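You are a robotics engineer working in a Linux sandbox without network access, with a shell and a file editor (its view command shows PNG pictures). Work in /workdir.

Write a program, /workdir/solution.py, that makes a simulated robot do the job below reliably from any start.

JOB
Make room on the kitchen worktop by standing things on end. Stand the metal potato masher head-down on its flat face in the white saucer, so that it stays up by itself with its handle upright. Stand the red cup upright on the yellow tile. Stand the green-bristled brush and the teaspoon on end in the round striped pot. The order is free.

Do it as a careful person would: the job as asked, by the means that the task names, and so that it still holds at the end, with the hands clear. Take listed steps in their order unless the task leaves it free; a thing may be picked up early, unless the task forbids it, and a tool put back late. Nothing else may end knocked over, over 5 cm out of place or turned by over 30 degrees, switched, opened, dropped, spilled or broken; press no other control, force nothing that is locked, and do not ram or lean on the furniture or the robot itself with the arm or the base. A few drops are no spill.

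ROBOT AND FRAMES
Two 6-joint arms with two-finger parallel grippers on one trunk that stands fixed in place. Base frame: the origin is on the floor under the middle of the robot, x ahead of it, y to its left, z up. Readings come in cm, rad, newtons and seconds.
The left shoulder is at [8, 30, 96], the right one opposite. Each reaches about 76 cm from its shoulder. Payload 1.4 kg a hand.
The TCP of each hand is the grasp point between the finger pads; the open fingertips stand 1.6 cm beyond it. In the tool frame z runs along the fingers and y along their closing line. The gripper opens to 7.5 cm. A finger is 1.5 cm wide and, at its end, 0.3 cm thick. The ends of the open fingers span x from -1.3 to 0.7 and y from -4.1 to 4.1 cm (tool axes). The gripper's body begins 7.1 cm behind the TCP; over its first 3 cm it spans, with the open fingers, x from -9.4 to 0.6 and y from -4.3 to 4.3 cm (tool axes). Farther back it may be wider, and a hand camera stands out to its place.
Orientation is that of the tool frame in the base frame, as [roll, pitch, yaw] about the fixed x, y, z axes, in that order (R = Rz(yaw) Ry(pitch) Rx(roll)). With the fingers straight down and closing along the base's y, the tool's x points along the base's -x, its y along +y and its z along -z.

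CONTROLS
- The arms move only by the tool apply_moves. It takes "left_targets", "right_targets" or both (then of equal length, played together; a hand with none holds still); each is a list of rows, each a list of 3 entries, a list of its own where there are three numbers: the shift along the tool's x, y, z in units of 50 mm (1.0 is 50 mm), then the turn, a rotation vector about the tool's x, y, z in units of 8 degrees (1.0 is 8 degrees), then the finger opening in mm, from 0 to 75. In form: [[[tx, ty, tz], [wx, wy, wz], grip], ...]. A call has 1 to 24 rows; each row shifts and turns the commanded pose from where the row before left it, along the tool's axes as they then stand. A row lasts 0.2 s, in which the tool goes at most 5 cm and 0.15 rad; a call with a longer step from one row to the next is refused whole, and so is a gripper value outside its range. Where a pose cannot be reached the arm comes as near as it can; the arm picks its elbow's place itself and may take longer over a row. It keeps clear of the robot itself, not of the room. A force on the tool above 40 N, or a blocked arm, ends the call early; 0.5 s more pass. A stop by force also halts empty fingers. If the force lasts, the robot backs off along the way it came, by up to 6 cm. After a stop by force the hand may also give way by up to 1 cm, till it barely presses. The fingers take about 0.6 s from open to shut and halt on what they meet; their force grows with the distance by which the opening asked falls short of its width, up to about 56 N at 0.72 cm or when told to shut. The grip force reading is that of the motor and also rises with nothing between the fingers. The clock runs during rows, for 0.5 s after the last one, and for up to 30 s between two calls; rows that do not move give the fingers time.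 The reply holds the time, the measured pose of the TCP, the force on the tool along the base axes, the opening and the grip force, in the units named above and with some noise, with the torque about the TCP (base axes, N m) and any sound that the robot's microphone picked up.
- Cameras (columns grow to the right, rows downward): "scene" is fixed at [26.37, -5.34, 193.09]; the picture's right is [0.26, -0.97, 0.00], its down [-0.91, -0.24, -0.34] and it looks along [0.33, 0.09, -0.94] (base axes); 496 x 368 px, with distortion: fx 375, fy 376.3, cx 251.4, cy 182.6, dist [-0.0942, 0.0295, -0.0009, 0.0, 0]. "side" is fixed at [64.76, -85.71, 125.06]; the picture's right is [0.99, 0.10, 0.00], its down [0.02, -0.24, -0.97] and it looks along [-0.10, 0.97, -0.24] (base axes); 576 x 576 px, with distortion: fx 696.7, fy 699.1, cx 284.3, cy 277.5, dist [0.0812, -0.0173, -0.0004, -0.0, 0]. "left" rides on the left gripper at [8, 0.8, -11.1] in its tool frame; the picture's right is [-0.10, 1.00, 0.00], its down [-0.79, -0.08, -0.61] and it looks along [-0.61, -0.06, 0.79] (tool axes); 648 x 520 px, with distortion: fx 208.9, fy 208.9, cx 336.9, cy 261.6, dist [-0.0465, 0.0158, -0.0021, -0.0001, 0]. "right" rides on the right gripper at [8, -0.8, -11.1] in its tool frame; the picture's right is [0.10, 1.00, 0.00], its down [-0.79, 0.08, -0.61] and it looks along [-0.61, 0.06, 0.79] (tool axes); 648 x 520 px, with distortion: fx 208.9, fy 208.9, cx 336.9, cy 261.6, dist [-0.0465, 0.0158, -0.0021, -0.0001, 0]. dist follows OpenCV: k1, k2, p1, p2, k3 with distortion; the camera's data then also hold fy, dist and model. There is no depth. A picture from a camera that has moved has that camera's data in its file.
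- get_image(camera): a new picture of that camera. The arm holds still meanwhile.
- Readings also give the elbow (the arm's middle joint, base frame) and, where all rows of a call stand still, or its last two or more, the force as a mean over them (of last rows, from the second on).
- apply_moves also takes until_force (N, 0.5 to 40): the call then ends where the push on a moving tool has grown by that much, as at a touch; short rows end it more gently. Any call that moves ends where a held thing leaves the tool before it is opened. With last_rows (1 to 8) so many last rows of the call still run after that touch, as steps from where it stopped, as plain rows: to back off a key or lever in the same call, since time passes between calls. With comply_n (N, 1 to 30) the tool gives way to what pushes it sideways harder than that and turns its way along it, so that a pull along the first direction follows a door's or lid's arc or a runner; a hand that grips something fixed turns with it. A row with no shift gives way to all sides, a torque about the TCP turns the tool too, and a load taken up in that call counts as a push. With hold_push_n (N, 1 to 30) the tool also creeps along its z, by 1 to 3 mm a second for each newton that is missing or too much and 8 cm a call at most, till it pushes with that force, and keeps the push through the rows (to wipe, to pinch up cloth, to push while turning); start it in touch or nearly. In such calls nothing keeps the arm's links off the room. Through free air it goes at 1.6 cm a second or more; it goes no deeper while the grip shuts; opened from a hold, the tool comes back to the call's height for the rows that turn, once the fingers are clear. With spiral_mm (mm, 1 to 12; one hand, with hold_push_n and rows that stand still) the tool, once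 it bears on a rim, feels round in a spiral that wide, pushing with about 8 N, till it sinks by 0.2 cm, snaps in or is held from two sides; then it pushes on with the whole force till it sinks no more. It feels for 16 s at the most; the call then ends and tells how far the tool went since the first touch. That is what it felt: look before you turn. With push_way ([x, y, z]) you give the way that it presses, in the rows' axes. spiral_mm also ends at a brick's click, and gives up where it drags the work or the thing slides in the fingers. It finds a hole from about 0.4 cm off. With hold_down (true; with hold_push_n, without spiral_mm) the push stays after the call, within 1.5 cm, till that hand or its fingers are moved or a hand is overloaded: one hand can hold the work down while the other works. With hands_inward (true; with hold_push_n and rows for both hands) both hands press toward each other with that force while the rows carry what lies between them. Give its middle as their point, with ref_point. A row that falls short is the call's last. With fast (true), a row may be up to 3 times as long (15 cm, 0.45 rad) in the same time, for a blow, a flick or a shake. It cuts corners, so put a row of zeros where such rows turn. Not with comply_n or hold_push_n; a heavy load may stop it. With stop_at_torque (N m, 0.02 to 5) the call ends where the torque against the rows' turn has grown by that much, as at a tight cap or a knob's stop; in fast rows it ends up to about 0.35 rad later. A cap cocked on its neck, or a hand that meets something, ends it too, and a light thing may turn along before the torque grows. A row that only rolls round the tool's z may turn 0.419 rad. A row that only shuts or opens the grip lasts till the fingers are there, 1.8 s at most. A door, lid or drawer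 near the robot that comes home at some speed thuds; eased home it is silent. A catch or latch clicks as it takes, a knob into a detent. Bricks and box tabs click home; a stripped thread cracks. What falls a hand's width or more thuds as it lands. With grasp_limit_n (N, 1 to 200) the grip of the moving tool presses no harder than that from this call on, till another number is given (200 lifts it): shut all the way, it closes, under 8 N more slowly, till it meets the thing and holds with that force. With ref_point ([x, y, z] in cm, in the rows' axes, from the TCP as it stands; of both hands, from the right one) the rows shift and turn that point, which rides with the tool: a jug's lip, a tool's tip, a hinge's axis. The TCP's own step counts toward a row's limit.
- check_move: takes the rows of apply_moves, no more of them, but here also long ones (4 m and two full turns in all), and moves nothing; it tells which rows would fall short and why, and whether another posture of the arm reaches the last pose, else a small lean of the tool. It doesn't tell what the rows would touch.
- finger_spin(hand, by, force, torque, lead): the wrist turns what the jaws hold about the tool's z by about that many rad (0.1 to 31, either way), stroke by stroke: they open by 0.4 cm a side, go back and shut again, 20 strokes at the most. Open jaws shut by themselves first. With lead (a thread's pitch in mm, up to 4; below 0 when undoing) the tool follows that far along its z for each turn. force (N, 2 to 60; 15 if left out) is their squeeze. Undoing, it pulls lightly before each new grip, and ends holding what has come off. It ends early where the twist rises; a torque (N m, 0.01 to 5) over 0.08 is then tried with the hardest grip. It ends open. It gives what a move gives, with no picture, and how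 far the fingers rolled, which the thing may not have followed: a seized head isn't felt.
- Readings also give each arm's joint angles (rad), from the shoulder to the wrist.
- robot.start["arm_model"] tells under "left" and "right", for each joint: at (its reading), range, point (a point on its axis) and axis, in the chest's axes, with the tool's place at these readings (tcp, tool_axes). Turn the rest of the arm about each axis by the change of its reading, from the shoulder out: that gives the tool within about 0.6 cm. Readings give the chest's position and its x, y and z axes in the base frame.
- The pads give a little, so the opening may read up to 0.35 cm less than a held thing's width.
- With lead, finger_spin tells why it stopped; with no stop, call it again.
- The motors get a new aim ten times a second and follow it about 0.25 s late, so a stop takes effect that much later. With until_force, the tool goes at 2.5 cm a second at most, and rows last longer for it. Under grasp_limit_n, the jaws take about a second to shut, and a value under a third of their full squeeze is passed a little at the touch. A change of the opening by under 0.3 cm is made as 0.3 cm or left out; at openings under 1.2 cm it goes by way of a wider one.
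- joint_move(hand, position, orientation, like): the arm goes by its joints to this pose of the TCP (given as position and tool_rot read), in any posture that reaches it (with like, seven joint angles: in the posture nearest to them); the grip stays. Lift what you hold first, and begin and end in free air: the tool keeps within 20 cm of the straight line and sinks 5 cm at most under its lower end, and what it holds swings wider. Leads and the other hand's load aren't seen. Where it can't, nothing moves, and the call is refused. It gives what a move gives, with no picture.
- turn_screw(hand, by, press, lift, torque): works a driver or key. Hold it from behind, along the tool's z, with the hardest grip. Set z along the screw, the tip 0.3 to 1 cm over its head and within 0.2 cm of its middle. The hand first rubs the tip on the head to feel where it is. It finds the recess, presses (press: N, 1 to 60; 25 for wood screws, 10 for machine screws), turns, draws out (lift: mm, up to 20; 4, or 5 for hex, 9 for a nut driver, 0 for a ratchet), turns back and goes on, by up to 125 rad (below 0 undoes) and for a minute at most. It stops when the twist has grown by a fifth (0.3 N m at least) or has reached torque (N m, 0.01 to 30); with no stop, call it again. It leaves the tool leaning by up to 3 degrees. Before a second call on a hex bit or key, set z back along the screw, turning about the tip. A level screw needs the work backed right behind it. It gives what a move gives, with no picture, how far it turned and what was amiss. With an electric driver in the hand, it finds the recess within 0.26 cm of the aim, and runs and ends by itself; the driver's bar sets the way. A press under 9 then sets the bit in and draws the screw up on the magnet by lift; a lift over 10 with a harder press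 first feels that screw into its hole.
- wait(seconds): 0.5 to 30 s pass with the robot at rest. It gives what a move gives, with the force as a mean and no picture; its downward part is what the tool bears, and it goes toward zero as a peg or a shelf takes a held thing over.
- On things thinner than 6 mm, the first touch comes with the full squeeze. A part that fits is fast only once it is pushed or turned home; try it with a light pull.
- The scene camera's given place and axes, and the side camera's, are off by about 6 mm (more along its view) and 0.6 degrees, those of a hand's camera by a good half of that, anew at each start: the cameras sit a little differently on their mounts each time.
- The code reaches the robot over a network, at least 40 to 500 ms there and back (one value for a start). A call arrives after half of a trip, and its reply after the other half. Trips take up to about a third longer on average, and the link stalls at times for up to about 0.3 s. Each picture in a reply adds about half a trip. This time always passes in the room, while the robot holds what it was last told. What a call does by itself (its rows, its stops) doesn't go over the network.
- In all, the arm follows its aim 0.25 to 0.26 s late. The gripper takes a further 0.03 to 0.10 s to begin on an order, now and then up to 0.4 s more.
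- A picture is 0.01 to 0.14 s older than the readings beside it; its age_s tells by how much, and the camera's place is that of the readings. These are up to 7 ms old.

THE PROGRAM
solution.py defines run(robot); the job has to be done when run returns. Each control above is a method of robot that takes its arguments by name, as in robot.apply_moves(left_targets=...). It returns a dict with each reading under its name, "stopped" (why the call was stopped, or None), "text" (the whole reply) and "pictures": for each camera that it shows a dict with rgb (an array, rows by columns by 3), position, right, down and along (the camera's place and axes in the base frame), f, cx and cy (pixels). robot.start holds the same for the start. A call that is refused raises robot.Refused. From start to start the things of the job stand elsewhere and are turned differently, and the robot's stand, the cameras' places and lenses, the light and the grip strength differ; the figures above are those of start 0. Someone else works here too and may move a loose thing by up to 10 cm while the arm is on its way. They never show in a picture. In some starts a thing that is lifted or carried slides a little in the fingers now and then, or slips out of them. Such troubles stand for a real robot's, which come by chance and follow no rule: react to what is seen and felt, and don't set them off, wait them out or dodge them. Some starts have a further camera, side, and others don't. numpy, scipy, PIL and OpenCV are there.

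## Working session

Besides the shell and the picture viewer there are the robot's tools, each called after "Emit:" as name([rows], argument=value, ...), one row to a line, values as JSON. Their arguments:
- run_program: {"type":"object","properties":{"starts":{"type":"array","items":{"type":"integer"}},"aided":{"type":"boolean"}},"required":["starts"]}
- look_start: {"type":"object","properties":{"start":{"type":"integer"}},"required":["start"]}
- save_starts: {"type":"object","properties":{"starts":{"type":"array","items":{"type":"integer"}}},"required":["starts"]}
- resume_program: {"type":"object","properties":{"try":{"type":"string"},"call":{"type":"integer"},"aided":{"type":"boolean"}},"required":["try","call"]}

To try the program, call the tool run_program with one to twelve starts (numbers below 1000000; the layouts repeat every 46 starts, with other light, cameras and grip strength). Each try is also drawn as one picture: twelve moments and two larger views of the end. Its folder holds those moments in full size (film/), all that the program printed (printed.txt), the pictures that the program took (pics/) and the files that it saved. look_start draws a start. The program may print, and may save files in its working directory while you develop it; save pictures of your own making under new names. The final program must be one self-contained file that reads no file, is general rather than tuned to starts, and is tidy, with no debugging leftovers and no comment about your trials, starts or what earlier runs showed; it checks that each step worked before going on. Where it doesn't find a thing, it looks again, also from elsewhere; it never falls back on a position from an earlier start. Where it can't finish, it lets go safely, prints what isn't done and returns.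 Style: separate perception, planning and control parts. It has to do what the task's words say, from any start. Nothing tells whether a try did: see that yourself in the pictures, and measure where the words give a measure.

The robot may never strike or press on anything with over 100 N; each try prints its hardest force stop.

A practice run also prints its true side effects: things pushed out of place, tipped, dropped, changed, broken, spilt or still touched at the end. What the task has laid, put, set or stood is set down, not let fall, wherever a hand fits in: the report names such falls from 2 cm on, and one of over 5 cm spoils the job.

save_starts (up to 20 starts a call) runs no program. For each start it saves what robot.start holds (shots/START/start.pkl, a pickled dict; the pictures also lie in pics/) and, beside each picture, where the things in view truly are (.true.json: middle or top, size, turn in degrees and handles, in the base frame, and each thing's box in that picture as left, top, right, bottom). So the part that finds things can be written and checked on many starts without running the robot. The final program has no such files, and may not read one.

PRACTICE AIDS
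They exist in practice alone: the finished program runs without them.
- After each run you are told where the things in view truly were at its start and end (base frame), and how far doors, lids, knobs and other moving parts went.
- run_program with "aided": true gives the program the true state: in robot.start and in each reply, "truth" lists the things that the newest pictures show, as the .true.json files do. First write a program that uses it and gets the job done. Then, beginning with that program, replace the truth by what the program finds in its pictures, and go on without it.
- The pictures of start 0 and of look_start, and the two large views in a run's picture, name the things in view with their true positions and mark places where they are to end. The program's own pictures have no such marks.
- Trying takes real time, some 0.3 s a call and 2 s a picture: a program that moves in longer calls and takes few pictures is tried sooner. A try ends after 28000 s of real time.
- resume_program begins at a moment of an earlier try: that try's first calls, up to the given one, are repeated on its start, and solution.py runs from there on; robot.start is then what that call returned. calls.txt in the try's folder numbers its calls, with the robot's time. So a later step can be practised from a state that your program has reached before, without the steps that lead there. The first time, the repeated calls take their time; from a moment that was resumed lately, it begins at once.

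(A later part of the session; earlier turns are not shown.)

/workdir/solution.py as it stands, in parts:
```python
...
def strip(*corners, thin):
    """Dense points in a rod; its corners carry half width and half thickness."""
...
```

```bash
cd /workdir && cat src/p6_world.py
```

```text
# ======================================================================
# Perception: what is where
# ======================================================================

@dataclass(eq=False)
class Thing:
    """A shape with what is believed of it.

    play is the turn that a coarse search may be off by. pose is where it was last seen, with
    what support, and views are pictures taken since it last moved. While a hand holds it,
    grasp is its pose in that hand's tool frame. misses are holds on it that came to nothing.
    """
    shape: Shape
    play: float = 0.0
    pose: np.ndarray = None
    support: float = 0.0
    lost: bool = True
    stowed: bool = False
    views: list = field(default_factory=list)
    hand: str = None
    grasp: np.ndarray = None
    misses: list = field(default_factory=list)

    @property
    def name(self):
        return self.shape.name

    def points(self, pose=None):
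        return apply(self.pose if pose is None else pose, self.shape.hull)

    def foot(self, pose=None):
        """Its lowest point."""
        return min(self.points(pose), key=lambda point: point[2])

    def grounded(self, pose):
        """A pose raised or lowered so that the foot is at zero height."""
        return shift(-self.foot(pose)[2] * UP) @ pose

    def moved(self, pose):
        """How far it would stick out of where it is, at another pose."""
        return self.shape.distance(apply(inverse(self.pose), self.points(pose))).max()

    def lined_up(self, pose, wanted):
        """A pose moved so that its long axis and its foot are as wanted; the roll is left alone."""
        axes = [frame[:3, :3] @ self.shape.long_axis for frame in (pose, wanted)]
        pose = screw(np.r_[0, 0, 0, unit(np.cross(*axes)) * angle_between(*axes)]) @ pose
        points, goals = self.points(pose), self.points(wanted)
        lowest = goals[:, 2].min()
        aside = (goals - points)[goals[:, 2] < lowest + 0.5, :2].mean(0)
        return shift(*aside, lowest - points[:, 2].min()) @ pose

    def lose(self):
        """Its pose is no longer to be trusted, though still the best guess."""
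        self.lost, self.views = True, []

    def nearest_rest(self):
        return self.shape.rests[np.argmax(self.shape.rests[:, 2, :3] @ self.pose[2, :3])]


class World:
    """Keeps track of the things."""

    AREA = ((28, -48), (85, 48))
    # Where things can lie, from the hob's front knob: up to its edge, the sink and the tins.
    BARE = ((-14.5, -71), (33, -4.8))
    # The wall boiler, which hides some of that from the fixed camera.
    BOILER = np.stack(grid((10.5, 45), np.linspace(-85, -34, 6), (39, 75)), 1)
    TILE_TOP, SAUCER_FLOOR, POT_FLOOR, POT_RIM = 1.2, 0.45, 0.6, 11.9
    GUESSES, NEARBY = 40000, 13
    FOUND, LOST, TWO_VIEWS = 0.18, 0.06, 1.6

    def __init__(self):
        self.hob = Thing(hob_shape(), 1 * DEG)
        self.pot = Thing(pot_shape())
        self.saucer = Thing(saucer_shape())
        self.tile = Thing(tile_shape(), 8 * DEG)
        self.masher = Thing(masher_shape(), 20 * DEG)
        self.cup = Thing(cup_shape(), 25 * DEG)
        self.brush = Thing(brush_shape(), 8 * DEG)
        self.spoon = Thing(spoon_shape(), 4 * DEG)
        self.loose = [self.pot, self.saucer, self.tile, self.masher, self.cup, self.brush, self.spoon]
        self.random = np.random.default_rng(0)

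    def standing(self):
        return [thing for thing in self.loose if thing.pose is not None and not thing.hand]

    def bare(self):
        """Two corners of the free part of the worktop."""
        return np.array(self.BARE) + self.hob.pose[:2, 3]

    def screens(self, *seen):
        """Balls that stand for the bulky things, other than those that are to be seen."""
        return [(apply(thing.pose, height * UP), radius)
                for thing, height, radius in ((self.pot, 5.9, 6.5), (self.cup, 3, 3.9))
                if not (thing.lost or thing in seen)]

    def _fit(self, thing, views):
        return Fit([Sight(view, thing.shape, screens=self.screens(thing)) for view in views])

    def _settle(self, thing, fit):
        """The believed pose, moved a little along the worktop to fit."""
        pivot = shift(origin(thing.pose))
        return fit.refine(pivot, inverse(pivot) @ thing.pose, np.r_[0.2, 0.2, 0, 0, 0, thing.play / 4])

    def _height(self, thing, places):
        """Height of what a thing would rest on at some places."""
        height = np.full(len(places), WORKTOP)
        for base, radius, top in ((self.tile, 5, self.TILE_TOP), (self.saucer, 3, self.SAUCER_FLOOR)):
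            if base.pose is not None and thing in (self.cup, self.masher):
                height += top * (np.linalg.norm(places - base.pose[:2, 3], axis=1) < radius)
        return height

    def _others(self, thing):
        return [other for other in self.standing() if not (other.lost or other is thing)]

    def _elbow_room(self, thing, poses):
        """How far most of a thing would be from the others, and from the worktop's edge."""
        points = apply(poses, thing.shape.hull)
        gaps = [other.shape.distance(apply(inverse(other.pose), points)) for other in self._others(thing)]
        return np.median(gaps + [points[..., 0] - self.bare()[0, 0]], -1).min(0)

    def _guesses(self, thing, views, radius):
        """Pivots and resting poses for a thing, within a radius of where it was."""
        low, high = self.AREA if self.hob.lost else self.bare()
        rests = thing.shape.rests if thing.pose is not None else thing.shape.rests[:1]
        if thing is self.spoon:
            mosaic = Mosaic(views, low + (1.2, 0), high, [other.points() for other in self._others(thing)])
            pivots, scores = mosaic.matches(thing.shape, 30)
            scores *= np.clip(self._elbow_room(thing, pivots) / 3, 0, 1) ** 0.5
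            if thing.pose is not None:
                scores *= apart(pivots, thing.pose) < radius
            note("mosaic", pivots[np.argsort(-scores)[:3]], np.sort(scores)[::-1][:3])
            pivots = pivots[scores > max(0.3, 0.85 * scores.max())]
        else:
            places = self.random.uniform(low, high, (self.GUESSES * len(rests), 2))
            if thing.pose is not None:
                places = places[np.linalg.norm(places - thing.pose[:2, 3], axis=1) < radius]
            places = places[:self.GUESSES]
            headings = (thing.play > 2 * DEG) * self.random.uniform(-np.pi, np.pi, len(places))
            pivots = shift(*places.T, self._height(thing, places)) @ turn("z", headings)
        return pivots, rests[np.arange(len(pivots)) % len(rests)]

    def _search(self, thing, views, radius):
        """The likeliest pose of a thing, how much of it is seen and its support; None if too weak."""
        pivots, tails = self._guesses(thing, views, radius)
        if not len(pivots):
            return None
        fit = self._fit(thing, sorted(views, key=lambda view: view.camera in HANDS))
        pose = fit.search(pivots, tails, np.r_[0.7, 0.7, 0, 0, 0, thing.play])
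        seen, support = fit.focused(pose, 5).quality(pose)
        note("search", thing.name, pose, seen, support)
        if thing in (self.spoon, self.brush) and self._elbow_room(thing, pose) < 0.8:
            return None
        return (pose, seen, support) if seen > 0.7 and support * np.sqrt(seen) > self.FOUND else None

    def _find(self, thing, fresh):
        """Search for a lost thing, the farther afield the longer it has been missed.

        One view of it gives a place to keep clear of. It takes two to trust that.
        """
        thing.views = merged(fresh, thing.views)
        found = self._search(thing, thing.views, self.NEARBY + 3 * len(thing.views))
        if found:
            thing.pose, seen, thing.support = found
            if seen > self.TWO_VIEWS:
                thing.lost = thing.stowed = False

    def _follow(self, thing, fresh, closely):
        """Check that a thing is still where it was; if closely, refine that with all its views."""
        fit = self._fit(thing, fresh).focused(thing.pose, 3)
        seen, support = fit.quality(thing.pose)
        if seen < 0.4 or support > self.LOST and not closely:
            return
        pose = self._settle(thing, fit)
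        support = fit.quality(pose)[1]
        note("follow", thing.name, pose, seen, support)
        suspect = closely and (support < 0.7 * thing.support or thing is self.spoon)
        rival = suspect and support > self.LOST and self._search(thing, fresh, self.NEARBY)
        if support < self.LOST or rival and rival[2] > 1.4 * support and thing.moved(rival[0]) > 1:
            thing.lose()
        elif closely:
            thing.views = merged(fresh, thing.views)
            thing.pose = self._settle(thing, self._fit(thing, thing.views).focused(thing.pose, 5))
            note("follow", thing.name, thing.pose, 0, 0)

    def update(self, fresh, wanted):
        """Follow the wanted things closely, and make sure of the others.

        Little shows of what stands in the pot; it is searched for on the worktop around.
        """
        if self.hob.lost:
            self._find(self.hob, fresh)
        for view in fresh:
            if view.camera not in HANDS and self.hob.pose is not None:
                view.hide_block(self.BOILER + origin(self.hob.pose))
        for thing in self.loose:
            if thing.hand:
                continue
            if thing.lost and (thing in wanted or thing in (self.pot, self.masher)):
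                self._find(thing, fresh)
            elif thing.lost:
                thing.views = merged(fresh, thing.views)
            elif not thing.stowed:
                self._follow(thing, fresh, thing in wanted)
            elif thing in wanted:
                stray = self._search(thing, fresh, 2 * self.NEARBY)
                if stray and stray[1] > self.TWO_VIEWS:
                    thing.lose()

    def above_rim(self, points):
        """Whether points are not hidden in the pot."""
        aside = np.linalg.norm(points[:, :2] - self.pot.pose[:2, 3], axis=1)
        return (aside > 6) | (points[:, 2] > WORKTOP + self.POT_RIM + 0.5)

    def set_down(self, thing):
        """Note that a thing has left the hand, and where that will bring it to rest."""
        points = thing.points()
        at_rim = points[np.abs(points[:, 2] - WORKTOP - self.POT_RIM).argmin()]
        in_mouth = np.linalg.norm(at_rim[:2] - self.pot.pose[:2, 3]) < 3.3
        upright = abs(thing.pose[2, 0]) > 0.8
        thing.hand, thing.stowed = None, in_mouth and upright and thing in (self.spoon, self.brush)
        if not thing.stowed:
            rest = thing.nearest_rest()
            level = levelled(thing.pose @ inverse(rest))
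            level[2, 3] = self._height(thing, level[None, :2, 3])[0]
            thing.pose = level @ rest
        for touched in self.standing():
            if apart(touched.pose, thing.pose) < 6:
                touched.views = []

    def _fit_aloft(self, thing, views, frame, backdrop):
        """A fit for a thing that is clear of the worktop, with poses given in a frame."""
        return Fit([Sight(view, thing.shape, frame, self.screens(thing), False,
                          backdrop if view.camera == backdrop.camera else None) for view in views])

    def stance(self, thing, views, backdrop):
        """The pose of a thing that was let go of in the saucer, where it may lean."""
        foot = levelled(thing.pose)
        foot[2, 3] = WORKTOP + self.SAUCER_FLOOR
        spread = np.r_[0.5, 0.5, 0.15, np.array([5, 4, 3]) * DEG]
        guesses = screw(self.random.normal(size=(4000, 6)) * spread)
        return foot @ self._fit_aloft(thing, views, foot, backdrop).best_near(guesses, spread / 3)

    def in_place(self, thing):
        """Whether a thing has been seen to stand where the job wants it."""
        if thing.lost or thing.hand:
            return False
        if thing in (self.spoon, self.brush):
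            return thing.stowed
        base, reach = (self.saucer, 1.5) if thing is self.masher else (self.tile, 2.8)
        if base.lost or thing.pose[2, 2] < 0.99:
            return False
        return np.abs(apply(inverse(base.pose), origin(thing.pose))[:2]).max() < reach

    def _seats(self, thing, width):
        """The grasp as believed, or as it may be if the spoon's flat handle has rolled over."""
        if thing is not self.spoon or (width < 0.35) == (abs(thing.grasp[1, 2]) > 0.7):
            return thing.grasp[None]
        axis = thing.shape.edges[:, 0]
        pivot = shift(axis[np.linalg.norm(apply(thing.grasp, axis) - UP, axis=1).argmin()])
        return thing.grasp @ pivot @ turn("x", np.array([90, -90]) * DEG) @ inverse(pivot)

    def follow_grasp(self, thing, views, backdrop, tool, width):
        """Measure how a held thing sits in the hand.

        It may have slid or turned between the pads, and the brush may be caught askew.
        """
        fit = self._fit_aloft(thing, views, tool, backdrop)
        spread = np.r_[0.25, 0.15, 0.25, np.array([1, 2, 1]) * DEG]
        slid, askew = (2.5, 0.1, 1.5, DEG, 15 * DEG, DEG), (0.5, 0.2, 0.5, 10 * DEG, 5 * DEG, 10 * DEG)
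        seats, best = self._seats(thing, width), None
        for scatter in [1.5 * spread, slid] + [askew] * (thing is self.brush):
            guesses = (screw(self.random.normal(size=(3000, 1, 6)) * scatter) @ seats).reshape(-1, 4, 4)
            loose = thing.shape.distance(apply(inverse(guesses), 0.5 * UP))
            rival = fit.best_near(guesses[loose < loose.min() + 1.2], spread)
            if best is None or fit.score(rival, 1.2) > 1.15 * max(fit.score(best, 1.2), 0) + 3:
                best = rival
        seen, support = fit.quality(best)
        note("grasp", thing.name, tool @ best, seen, support, unscrew(best @ inverse(thing.grasp)),
             tool @ thing.grasp, tool @ seats[0], tool @ best, fit.score(seats[0], 1.2), fit.score(best, 1.2))
        if seen > 0.3 and support > self.LOST:
            thing.grasp = best


class Eyes:
    """Takes pictures, calibrates with them and tells the world."""

    def __init__(self, robot, motion):
        self.robot, self.motion = robot, motion
        self.world = World()
        self.lenses = {hand: View(hand, robot.start["pictures"][hand]) for hand in HANDS}
        self.calibration = Calibration({hand: inverse(motion.aim[hand]) @ self.lenses[hand].given
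                                        for hand in HANDS})
        for hand in HANDS:
            self._hide_hand(self.lenses[hand])
        self.woods = collections.defaultdict(list)
        self.postures = {hand: Arm(hand).outlooks() for hand in HANDS}
        self.recent = []

    def balls(self, hand):
        links = self.calibration.arms[hand].links(self.motion.joints[hand])
        return Body.centres(links, self.motion.width[hand])

    def tool(self, hand):
        return self.calibration.arms[hand].tool(self.motion.joints[hand])

    def _hide_hand(self, view):
        camera = inverse(self.calibration.mount(view.camera))
        blocks = Body.blocks(self.motion.width[view.camera])
        view.hidden |= view.shadow(apply(camera, block) for block in blocks)

    def picture(self, camera):
        """A new view; a hand's is taken again if its arm had not come to rest."""
        for _ in range(3):
            reply = self.robot.get_image(camera=camera)
            view = View(camera, reply["pictures"][camera])
            self.calibration.place(view)
            if camera not in HANDS or self.motion.rests_at(camera, view.joints):
                break
        for hand in HANDS:
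            part = Body.LINKS if hand == camera else slice(None)
            view.hide_balls(self.balls(hand)[part], Body.RADII[part] + 0.3)
        if camera in HANDS:
            self._hide_hand(view)
        view.balance(self.woods[camera])
        self.calibration.add(view)
        self.recent.append(view)
        note("picture", camera, view, reply.get("truth"))
        return view

    def _measure_fingertips(self, hand):
        """Tell the calibration where a hand's camera sees the open fingers."""
        view = copy.copy(self.lenses[hand])
        shots = [other.rgb for other in self.calibration.views if other.camera == hand]
        view.rgb = np.mean(shots, 0).astype(np.uint8)
        view.pose, view.hidden = self.calibration.mounts[hand], np.zeros_like(view.hidden)
        fit = Fit([Sight(view, fingers_shape())])
        tip = 1.6 * UP
        pose = fit.refine(np.eye(4), np.eye(4), np.r_[np.full(3, 0.3), np.zeros(3)],
                          (5, 4, 3, 2, 1.5, 1.2, 1.2), 300)
        note("fingers", hand, pose, *fit.quality(pose))
        if fit.quality(pose)[1] > 2 * World.LOST:
            self.calibration.fingertips[hand] = tip, apply(inverse(view.pose) @ pose, tip)

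    def calibrate(self):
        """The first calibration and search, from varied pictures taken with open hands."""
        for hand in HANDS:
            self._measure_fingertips(hand)
        self.calibration.adjust([0.05, 0.03, 0.02, 0.01, 0.006, 0.004, 0.003, 0.003])
        self.world.update(list(self.recent), self.world.loose)

    def look(self, cameras, *wanted):
        """Take pictures and bring the world up to date."""
        while self.recent:
            self.recent.pop().cache = None
        known = len(self.calibration.views)
        fresh = [self.picture(camera) for camera in cameras]
        if len(self.calibration.views) > known:
            self.calibration.adjust([0.006, 0.003])
            for view in fresh:
                self.calibration.place(view)
        for thing in self.world.loose:
            if thing.hand:
                thing.pose = self.tool(thing.hand) @ thing.grasp
        self.world.update(fresh, wanted)
        self.recent += [view for thing in self.world.loose for view in thing.views]
        return fresh
```

```bash
cd /workdir && cat src/p8_control.py
```

```text
# ======================================================================
# Control: moving the arms and the fingers
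# ======================================================================

class Motion:
    """Moves the arms, in terms of their joint readings, and works the fingers.

    aim and opening are what is commanded, joints and width what is read. The joints trail
    their command by their friction; sense is the way in which each one last went.
    """

    ROWS, ROW_LIMITS, ADRIFT = 24, (4.5, 0.14), 2.0
    FRICTION, REVERSAL, MOST_LAG = np.array([3.5, 10, 7, 6, 5, 4.5]) / 1000, 0.006, 0.06

    def __init__(self, robot):
        self.robot = robot
        self.arms = {hand: Arm(hand) for hand in HANDS}
        self.joints, self.width = {}, {}
        self.aim = self._read(robot.start)
        self.opening = {hand: 7.5 for hand in HANDS}
        self.sense = {hand: np.zeros(6) for hand in HANDS}

    def _read(self, reply):
        poses = {}
        for hand in HANDS:
            poses[hand] = shift(reply[hand + "_position"])
            poses[hand][:3, :3] = Rotation.from_euler("xyz", reply[hand + "_tool_rot"]).as_matrix()
            self.joints[hand] = self.arms[hand].joints(poses[hand])
            self.width[hand] = reply[hand + "_grip_width"]
        return poses

    def _play(self, hand, poses, openings):
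        """One call, with a row for each pose."""
        steps = unscrew(inverse(np.concatenate([[self.aim[hand]], poses[:-1]])) @ poses)
        rows = [[(step[:3] / 5).tolist(), (step[3:] / (8 * DEG)).tolist(), 10 * float(opening)]
                for step, opening in zip(steps, np.broadcast_to(openings, len(steps)))]
        try:
            reply = self.robot.apply_moves(**{hand + "_targets": rows})
        except self.robot.Refused as refusal:
            raise Setback(f"a move was refused: {refusal}") from refusal
        read = self._read(reply)
        note("move", hand, poses[-1], rows[-1][2], reply)
        self.opening[hand] = rows[-1][2] / 10
        stop = "a pose is out of reach" if "out of reach" in reply["text"] else reply["stopped"]
        self.aim[hand] = read[hand] if stop else poses[-1]
        if stop:
            self.sense[hand] = np.zeros(6)
            raise Setback(f"the {hand} arm was stopped: {stop}")

    def _commands(self, hand, path):
        """What to command so that the joints follow a dense path from where they are."""
        arm, senses = self.arms[hand], [self.sense[hand]]
        for step in np.diff([self.joints[hand], *path], axis=0):
            senses.append(np.clip(senses[-1] + step / self.REVERSAL, -1, 1))
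        self.sense[hand] = senses[-1]
        aimed = arm.joints(self.aim[hand])
        lag = np.clip(aimed - self.joints[hand], -self.MOST_LAG, self.MOST_LAG)
        commands = path + lag + self.FRICTION * (np.array(senses[1:]) - senses[0])
        return arm.within_limits(np.array([aimed, *commands]))

    def follow(self, hand, path, pace):
        """Go along a dense path of postures, easing in and out."""
        commands = self._commands(hand, path)
        poses = self.arms[hand].tool(commands)
        steps = np.linalg.norm(unscrew(inverse(poses[:-1]) @ poses[1:]).reshape(-1, 2, 3), axis=2)
        marks = np.r_[0, np.cumsum(np.max(steps / self.ROW_LIMITS, axis=1) / pace + 1e-6)]
        calls = int(marks[-1] // (self.ROWS - 3)) + 1
        rows = np.arange(int(marks[-1] / calls) + 3)
        shares = np.cumsum(np.minimum(3, 1 + np.minimum(rows, rows[::-1])))
        for call in range(calls):
            at = marks[-1] * (call + shares / shares[-1]) / calls
            postures = np.stack([np.interp(at, marks, joint) for joint in commands.T], 1)
            self._play(hand, self.arms[hand].tool(postures), self.opening[hand])

    def travel(self, hand, corners, pace=1.0):
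        """Go through free air, straight in joint space from corner to corner.

        An empty hand follows closely there, so one that ends far off shows what is truly commanded.
        """
        for corner in corners:
            self.follow(hand, np.linspace(self.joints[hand], corner, 41)[1:], pace)
            read = self.arms[hand].tool(self.joints[hand])
            if self.opening[hand] and offset(read, self.aim[hand]) > self.ADRIFT:
                self.aim[hand] = read

    def miss(self, hand, q):
        return offset(*self.arms[hand].tool([q, self.joints[hand]]))

    def rests_at(self, hand, q):
        """Whether an arm, found at these joint readings, has stood still since its last ones."""
        still = self.miss(hand, q) < 0.35
        if not still:
            self.joints[hand] = q
        return still

    def holds_something(self, hand):
        return self.opening[hand] == 0 and self.width[hand] > 0.05

    def _fingers(self, hand, openings):
        self._play(hand, np.tile(self.aim[hand], (len(openings), 1, 1)), openings)

    def grip(self, hand):
        """Close in slowly, then squeeze."""
        self._fingers(hand, [*np.arange(self.opening[hand], 0.9, -0.5)[1:], 0, 0])

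    def release(self, hand, opening):
        """Ease the squeeze, then open slowly. After a stop on the way, open the rest."""
        first = min(max(self.width[hand], 0.9) + 0.3, opening)
        try:
            self._fingers(hand, [*np.arange(first, opening - 0.3, 0.6), opening, opening])
        except Setback:
            self._fingers(hand, [opening] * 3)


class Handler:
    """Picks things up and sets them down, watching as it goes."""

    PACE_WITH_LOAD, PACE_NEAR = 0.6, 0.25
    CLOSE, BLOCKED, MOST_REAIM = 0.25, 1.3, 2.2
    ASIDE, PARTED, NUDGE = 4.0, 5.0, 0.55
    MOST_LEANS = np.array([2.5, 2.5, 5, 5]) * DEG

    def __init__(self, motion, eyes):
        self.motion, self.eyes, self.world = motion, eyes, eyes.world
        self.rests = {hand: arm.joints(tool_pose([30, 47 * arm.side, 113], 35 * DEG * arm.side, 45 * DEG))
                      for hand, arm in motion.arms.items()}

    def arm(self, hand):
        return self.eyes.calibration.arms[hand]

    def go(self, hand, q):
        """Travel along a free route. An empty hand opens on the way."""
        space = Space(self.eyes, hand)
        if not space.load:
            self.motion.opening[hand] = 7.5
        route = space.route(self.motion.joints[hand], q, self.motion.width[hand] if space.load else 7.5)
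        if route is None:
            raise Setback(f"no free way for the {hand} arm")
        self.motion.travel(hand, route, self.PACE_WITH_LOAD if space.load else 1.0)

    def rest(self, hand):
        if self.motion.miss(hand, self.rests[hand]) > 3:
            self.go(hand, self.rests[hand])

    def clear_away(self, hand):
        """Take an arm to its rest, as far as it will go."""
        for _ in range(2):
            with contextlib.suppress(Setback):
                self.rest(hand)

    def unfold(self, hand):
        """Raise a hand from where it starts, in front of the worktop, and take it to its rest."""
        arm, height = self.motion.arms[hand], max(100, self.motion.aim[hand][2, 3])
        raised = arm.within_limits(arm.joints(tool_pose([29, 30 * arm.side, height], 0, 0)))
        with contextlib.suppress(Setback):
            self.motion.travel(hand, [raised, self.rests[hand]])
        self.clear_away(hand)

    def glide(self, hand, goal, corrections=0):
        """Move the tool straight to a pose; gives how far it stays off."""
        start = self.eyes.tool(hand)
        shares = np.linspace(0, 1, 21)[1:, None]
        path = self.arm(hand).joints(start @ screw(shares * unscrew(inverse(start) @ goal)))
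        if offset(start, goal) > self.CLOSE:
            self.motion.follow(hand, path, self.PACE_NEAR)
        for _ in range(corrections):
            if self.CLOSE < self.motion.miss(hand, path[-1]) < 2 * self.BLOCKED:
                self.motion.follow(hand, path[-1:], self.PACE_NEAR)
        return offset(self.eyes.tool(hand), goal)

    def reach(self, hand, goal, corrections=1):
        if self.glide(hand, goal, corrections) > self.BLOCKED:
            raise Setback(f"the {hand} hand does not get to where it should")

    def watch(self, hand, points, direction, screens=(), keep_off=None, unlike=()):
        """Bring a hand's camera to where it sees the points; false if there is no way."""
        space = Space(self.eyes, hand, keep_off)
        for q in space.viewpoints(points, direction, screens, unlike)[:4]:
            with contextlib.suppress(Setback):
                self.go(hand, q)
                return True
        return False

    def _sight(self, thing, planned, cameras):
        """Look at a thing that is about to be gripped."""
        self.eyes.look(cameras, thing)
        if thing.lost or thing.moved(planned) > 1.2:
            raise Setback(f"the {thing.name} is not where it was")

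    def pick(self, hand, thing, hold):
        planned, opening = thing.pose, spread_for(hold.width)
        self.rest(opposite(hand))
        self.go(hand, self.arm(hand).joints(planned @ hold.tools @ shift(0, 0, -APPROACH)))
        self._sight(thing, planned, [hand, "scene"])
        self.motion.opening[hand] = opening
        try:
            self.reach(hand, thing.pose @ hold.tools @ shift(0, 0, -2.5))
            self._sight(thing, planned, [hand])
            self.reach(hand, thing.pose @ hold.tools, 2)
            self.motion.grip(hand)
            note("gripped", thing.name, hand, self.motion.width[hand], self.eyes.tool(hand), inverse(hold.seated))
            if not self.motion.holds_something(hand) or self.motion.width[hand] > opening - 0.4:
                raise Setback(f"the fingers did not close on the {thing.name}")
        except Setback:
            thing.misses += [hold.tools] * (not thing.lost)
            thing.lose()
            self.back_off(hand, opening)
            raise
        error = between_pads(inverse(self.eyes.tool(hand)) @ thing.pose @ hold.tools)
        thing.hand, thing.grasp = hand, error @ inverse(hold.seated)
        self.glide(hand, shift(LIFT * UP) @ self.eyes.tool(hand), 1)

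    def back_off(self, hand, opening, rise=0.0):
        self.motion.release(hand, opening)
        self.glide(hand, withdrawn(self.eyes.tool(hand), rise))

    def placement(self, thing, place):
        """The tool pose with which to set the held thing down, or None."""
        hand, other = thing.hand, opposite(thing.hand)
        seated = inverse(thing.grasp)[None]
        hold = Hold(seated, seated, np.array([self.motion.width[hand]]), np.zeros(1), np.zeros(1))
        rest = Body.centres(self.arm(other).links(self.rests[other]), 7.5)
        tools = best_placements(Space(self.eyes, hand, rest), thing, place, hold,
                                self.motion.joints[hand])[1]
        return tools[0] if len(tools) else None

    def _watch_placing(self, thing, down, heights):
        """Bring the free hand's camera to see a placing from the side, the foot above all.

        Gives its picture of the background, taken with the thing drawn back.
        """
        hand, other = thing.hand, opposite(thing.hand)
        path = np.array([shift(height * UP) @ down for height in (*heights, 0)])
        back = withdrawn(path)
        balls = Body.centres(self.arm(hand).links(self.arm(hand).joints(np.r_[path, back])), 3.0)
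        points = apply(path @ thing.grasp, thing.shape.hull[:10]).reshape(-1, 3)
        points = np.r_[points[self.world.above_rim(points)],
                       ring(3.5, 0, 10)[0] + thing.foot(path[0] @ thing.grasp)]
        side = unit(np.cross(down[:3, 2], UP) + 0.01 * Y)
        side *= np.sign(side @ (self.arm(other).base - origin(down)))
        self.watch(other, points, side + 0.5 * UP, self.world.screens(thing), balls.reshape(-1, 3))
        self.glide(hand, path[0] @ shift(0, 0, -self.ASIDE))
        backdrop = self.eyes.picture(other)
        self.glide(hand, path[0])
        return backdrop

    def _check_placing(self, thing, place, cameras, backdrop):
        """Look at a held thing and at its base."""
        hand = thing.hand
        if not self.motion.holds_something(hand):
            raise Setback(f"the {thing.name} is no longer in the hand")
        views = self.eyes.look(cameras, place.base)
        if backdrop:
            self.world.follow_grasp(thing, views[:2], backdrop, self.eyes.tool(hand), self.motion.width[hand])
        if place.base and place.base.lost:
            raise Setback(f"the {place.base.name} is not where it was")

    def _line_up(self, thing, place, down, backdrop):
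        """Bring a held thing down stop by stop over its place; gives the tool's pose for the end."""
        hand, aim = thing.hand, down
        stance = shift(-place.centre) @ down @ thing.grasp
        cameras = [opposite(hand), hand] if backdrop else [hand]
        for n, height in enumerate(place.stops):
            if n:
                self.reach(hand, shift(height * UP) @ aim)
            self._check_placing(thing, place, cameras + ["scene"] * (n == 0), backdrop)
            aim = thing.lined_up(aim @ thing.grasp, shift(place.centre) @ stance) @ inverse(thing.grasp)
            if offset(aim, down) > self.MOST_REAIM:
                raise Setback(f"the {thing.name} or its place has shifted")
            self.reach(hand, shift(height * UP) @ aim, 1 + (n == 0))
        return aim

    def put(self, thing, place, down):
        """Carry a thing to a place and set it down there, with the tool at about the pose down."""
        hand = thing.hand
        hover = shift(place.stops[0] * UP) @ down
        if offset(self.eyes.tool(hand), hover) > 5:
            self.rest(opposite(hand))
        self.go(hand, self.arm(hand).joints(hover))
        try:
            backdrop = None if thing is self.world.cup else self._watch_placing(thing, down, place.stops)
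            aim = shift(-place.press * UP) @ self._line_up(thing, place, down, backdrop)
            if place.base is self.world.pot:
                self._sink(thing, aim, place.stops[-1])
            else:
                self.glide(hand, aim)
        except Setback:
            if self.motion.holds_something(hand):
                tool = self.eyes.tool(hand)
                self.glide(hand, shift(max(hover[2, 3] - tool[2, 3], 0) * UP) @ tool)
            raise
        if place.base is self.world.saucer:
            self._balance(thing, place, backdrop)
        self.let_go(thing, place.rise)

    def _sink(self, thing, down, height):
        """Lower a thing from a height to the pot's floor.

        Where it lands on what is in there, it is swung about the mouth and tried beside that.
        """
        hand, space = thing.hand, Space(self.eyes, thing.hand)
        mouth = self.world.pot.pose @ shift(self.world.POT_RIM * UP)
        tilts = np.r_[[0 * UP], ring(12 * DEG, 0, 6)[0][[1, 4, 0, 3, 2, 5]], [0 * UP]]
        for tilt, slack in zip(tilts, np.linspace(1.2, 2.6, len(tilts))):
            swing = mouth @ screw(np.r_[0, 0, 0, tilt]) @ inverse(mouth)
            above, below = swing @ shift(height * UP) @ down, swing @ down
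            q = self.arm(hand).joints(np.array([above, below]))
            if tilt.any() and space.clearance(q, self.motion.width[hand]).min() < 0:
                continue
            self.glide(hand, above)
            self.glide(hand, below, 1)
            note("sink", self.eyes.tool(hand)[2, 3] - below[2, 3])
            if self.eyes.tool(hand)[2, 3] - below[2, 3] < slack:
                return
            self.glide(hand, above)
        raise Setback(f"the {thing.name} does not go down into the pot")

    def _balance(self, thing, place, backdrop):
        """Part the fingers to see if a thing stands upright by itself.

        One that leans has a corner on the saucer's wall, and is moved the way that it leans.
        """
        hand = thing.hand
        for most_lean in self.MOST_LEANS:
            spot = origin(self.eyes.tool(hand) @ thing.grasp)
            self.motion.release(hand, self.PARTED)
            pose = self.world.stance(thing, self.eyes.look([hand, opposite(hand)]), backdrop)
            lean = pose[:3, 2] * (1, 1, 0)
            note("lean", lean, pose.copy())
            if np.linalg.norm(lean) < most_lean:
                return
            pose[:2, 3] = spot[:2]
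            tool, seat = self.eyes.tool(hand), pose @ inverse(thing.grasp)
            self.glide(hand, tool @ between_pads(inverse(tool) @ seat), 1)
            self.motion.grip(hand)
            if not self.motion.holds_something(hand):
                raise Setback(f"the {thing.name} has tipped over")
            thing.grasp = between_pads(inverse(self.eyes.tool(hand)) @ seat) @ thing.grasp
            down = shift(self.NUDGE * unit(lean)) @ levelled(pose) @ inverse(thing.grasp)
            self.glide(hand, shift(place.stops[-1] * UP) @ down, 2)
            self.glide(hand, shift(-place.press * UP) @ down)

    def let_go(self, thing, rise=0.0):
        hand = thing.hand
        thing.pose = self.eyes.tool(hand) @ thing.grasp
        note("release", thing.name, thing.pose)
        self.world.set_down(thing)
        self.back_off(hand, spread_for(max(self.motion.width[hand], 0.7)), rise)
```

```bash
cd /workdir && cat > dev/final.py <<'EOF'
import ast, glob
parts=[]
for p in sorted(glob.glob('/workdir/src/p*.py')):
    s=open(p).read(); lines=s.split('\n'); drop=set()
    for n in ast.walk(ast.parse(s)):
        if isinstance(n,ast.Expr) and isinstance(n.value,ast.Call) and getattr(n.value.func,'id','')=='note':
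            drop|=set(range(n.lineno-1,n.end_lineno))
    parts.append('\n'.join(l for i,l in enumerate(lines) if i not in drop).strip('\n'))
out='\n\n\n'.join(parts)+'\n'
ast.parse(out)
open('/workdir/solution.py','w').write(out)
print(len(out.split('\n')),'lines; longest',max(map(len,out.split('\n'))))
EOF
python3 dev/final.py; python3 -m pyflakes solution.py; grep -n "note\b\|open(\|truth\|pickle\|import os" solution.py; grep -n "#" solution.py | grep -v "=====" ; cp -r src src_026
```

```text
2355 lines; longest 110
824:    def _open(self, points):
856:        return np.where(front & self._open(seen), contrasts[1] - contrasts[0], np.nan)
868:            valid &= self._open(seen) & np.isfinite(fit)
29:# Geometry and kinematics
148:    # The elbow is kept well short of straight, where a soft arm is hard to hold still.
225:# Shapes of the things and of the robot
451:    # Balls (x, z, radius) that lie behind a finger's pad, from the tip on.
479:# Perception: pictures and the cameras' calibration
509:    # Lowest and highest lightness, redness and yellowness, as logarithms against the wood.
621:    # Planes on which pictures are straightened for matching: corner, steps, size.
624:    # Expected sizes of the errors: of an arm and its camera's mount, the scene camera, a picture.
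804:# Perception: fitting shapes to pictures
1006:# Perception: what is where
1068:    # Where things can lie, from the hob's front knob: up to its edge, the sink and the tins.
1070:    # The wall boiler, which hides some of that from the fixed camera.
1367:# Planning: free space, routes and viewpoints
1374:    # Boxes around the fixed kitchen, from the hob's front knob: the worktop, the hob, its
1375:    # knobs and grates, what stands along the wall, the boiler, the tap and the side counter.
1386:    # The gap and the shelter that a route is to keep, and how much that gap is to widen with each
1387:    # step away from a tight end. They go from the best down to what will do.
1528:# Planning: grasps and placements
1625:        # Slanted fingers would jam on the shoulder between handle and head.
1644:        # Judged a little higher too, since the fingertips may touch the worktop.
1707:    # The spoon is to lean away from the hand, which leaves the near side to the brush.
1853:# Control: moving the arms and the fingers
2198:# The job
2205:    # For each look of the survey: the middle of a patch of worktop, and the way to the camera.
python3.13: No module named pyflakes
```

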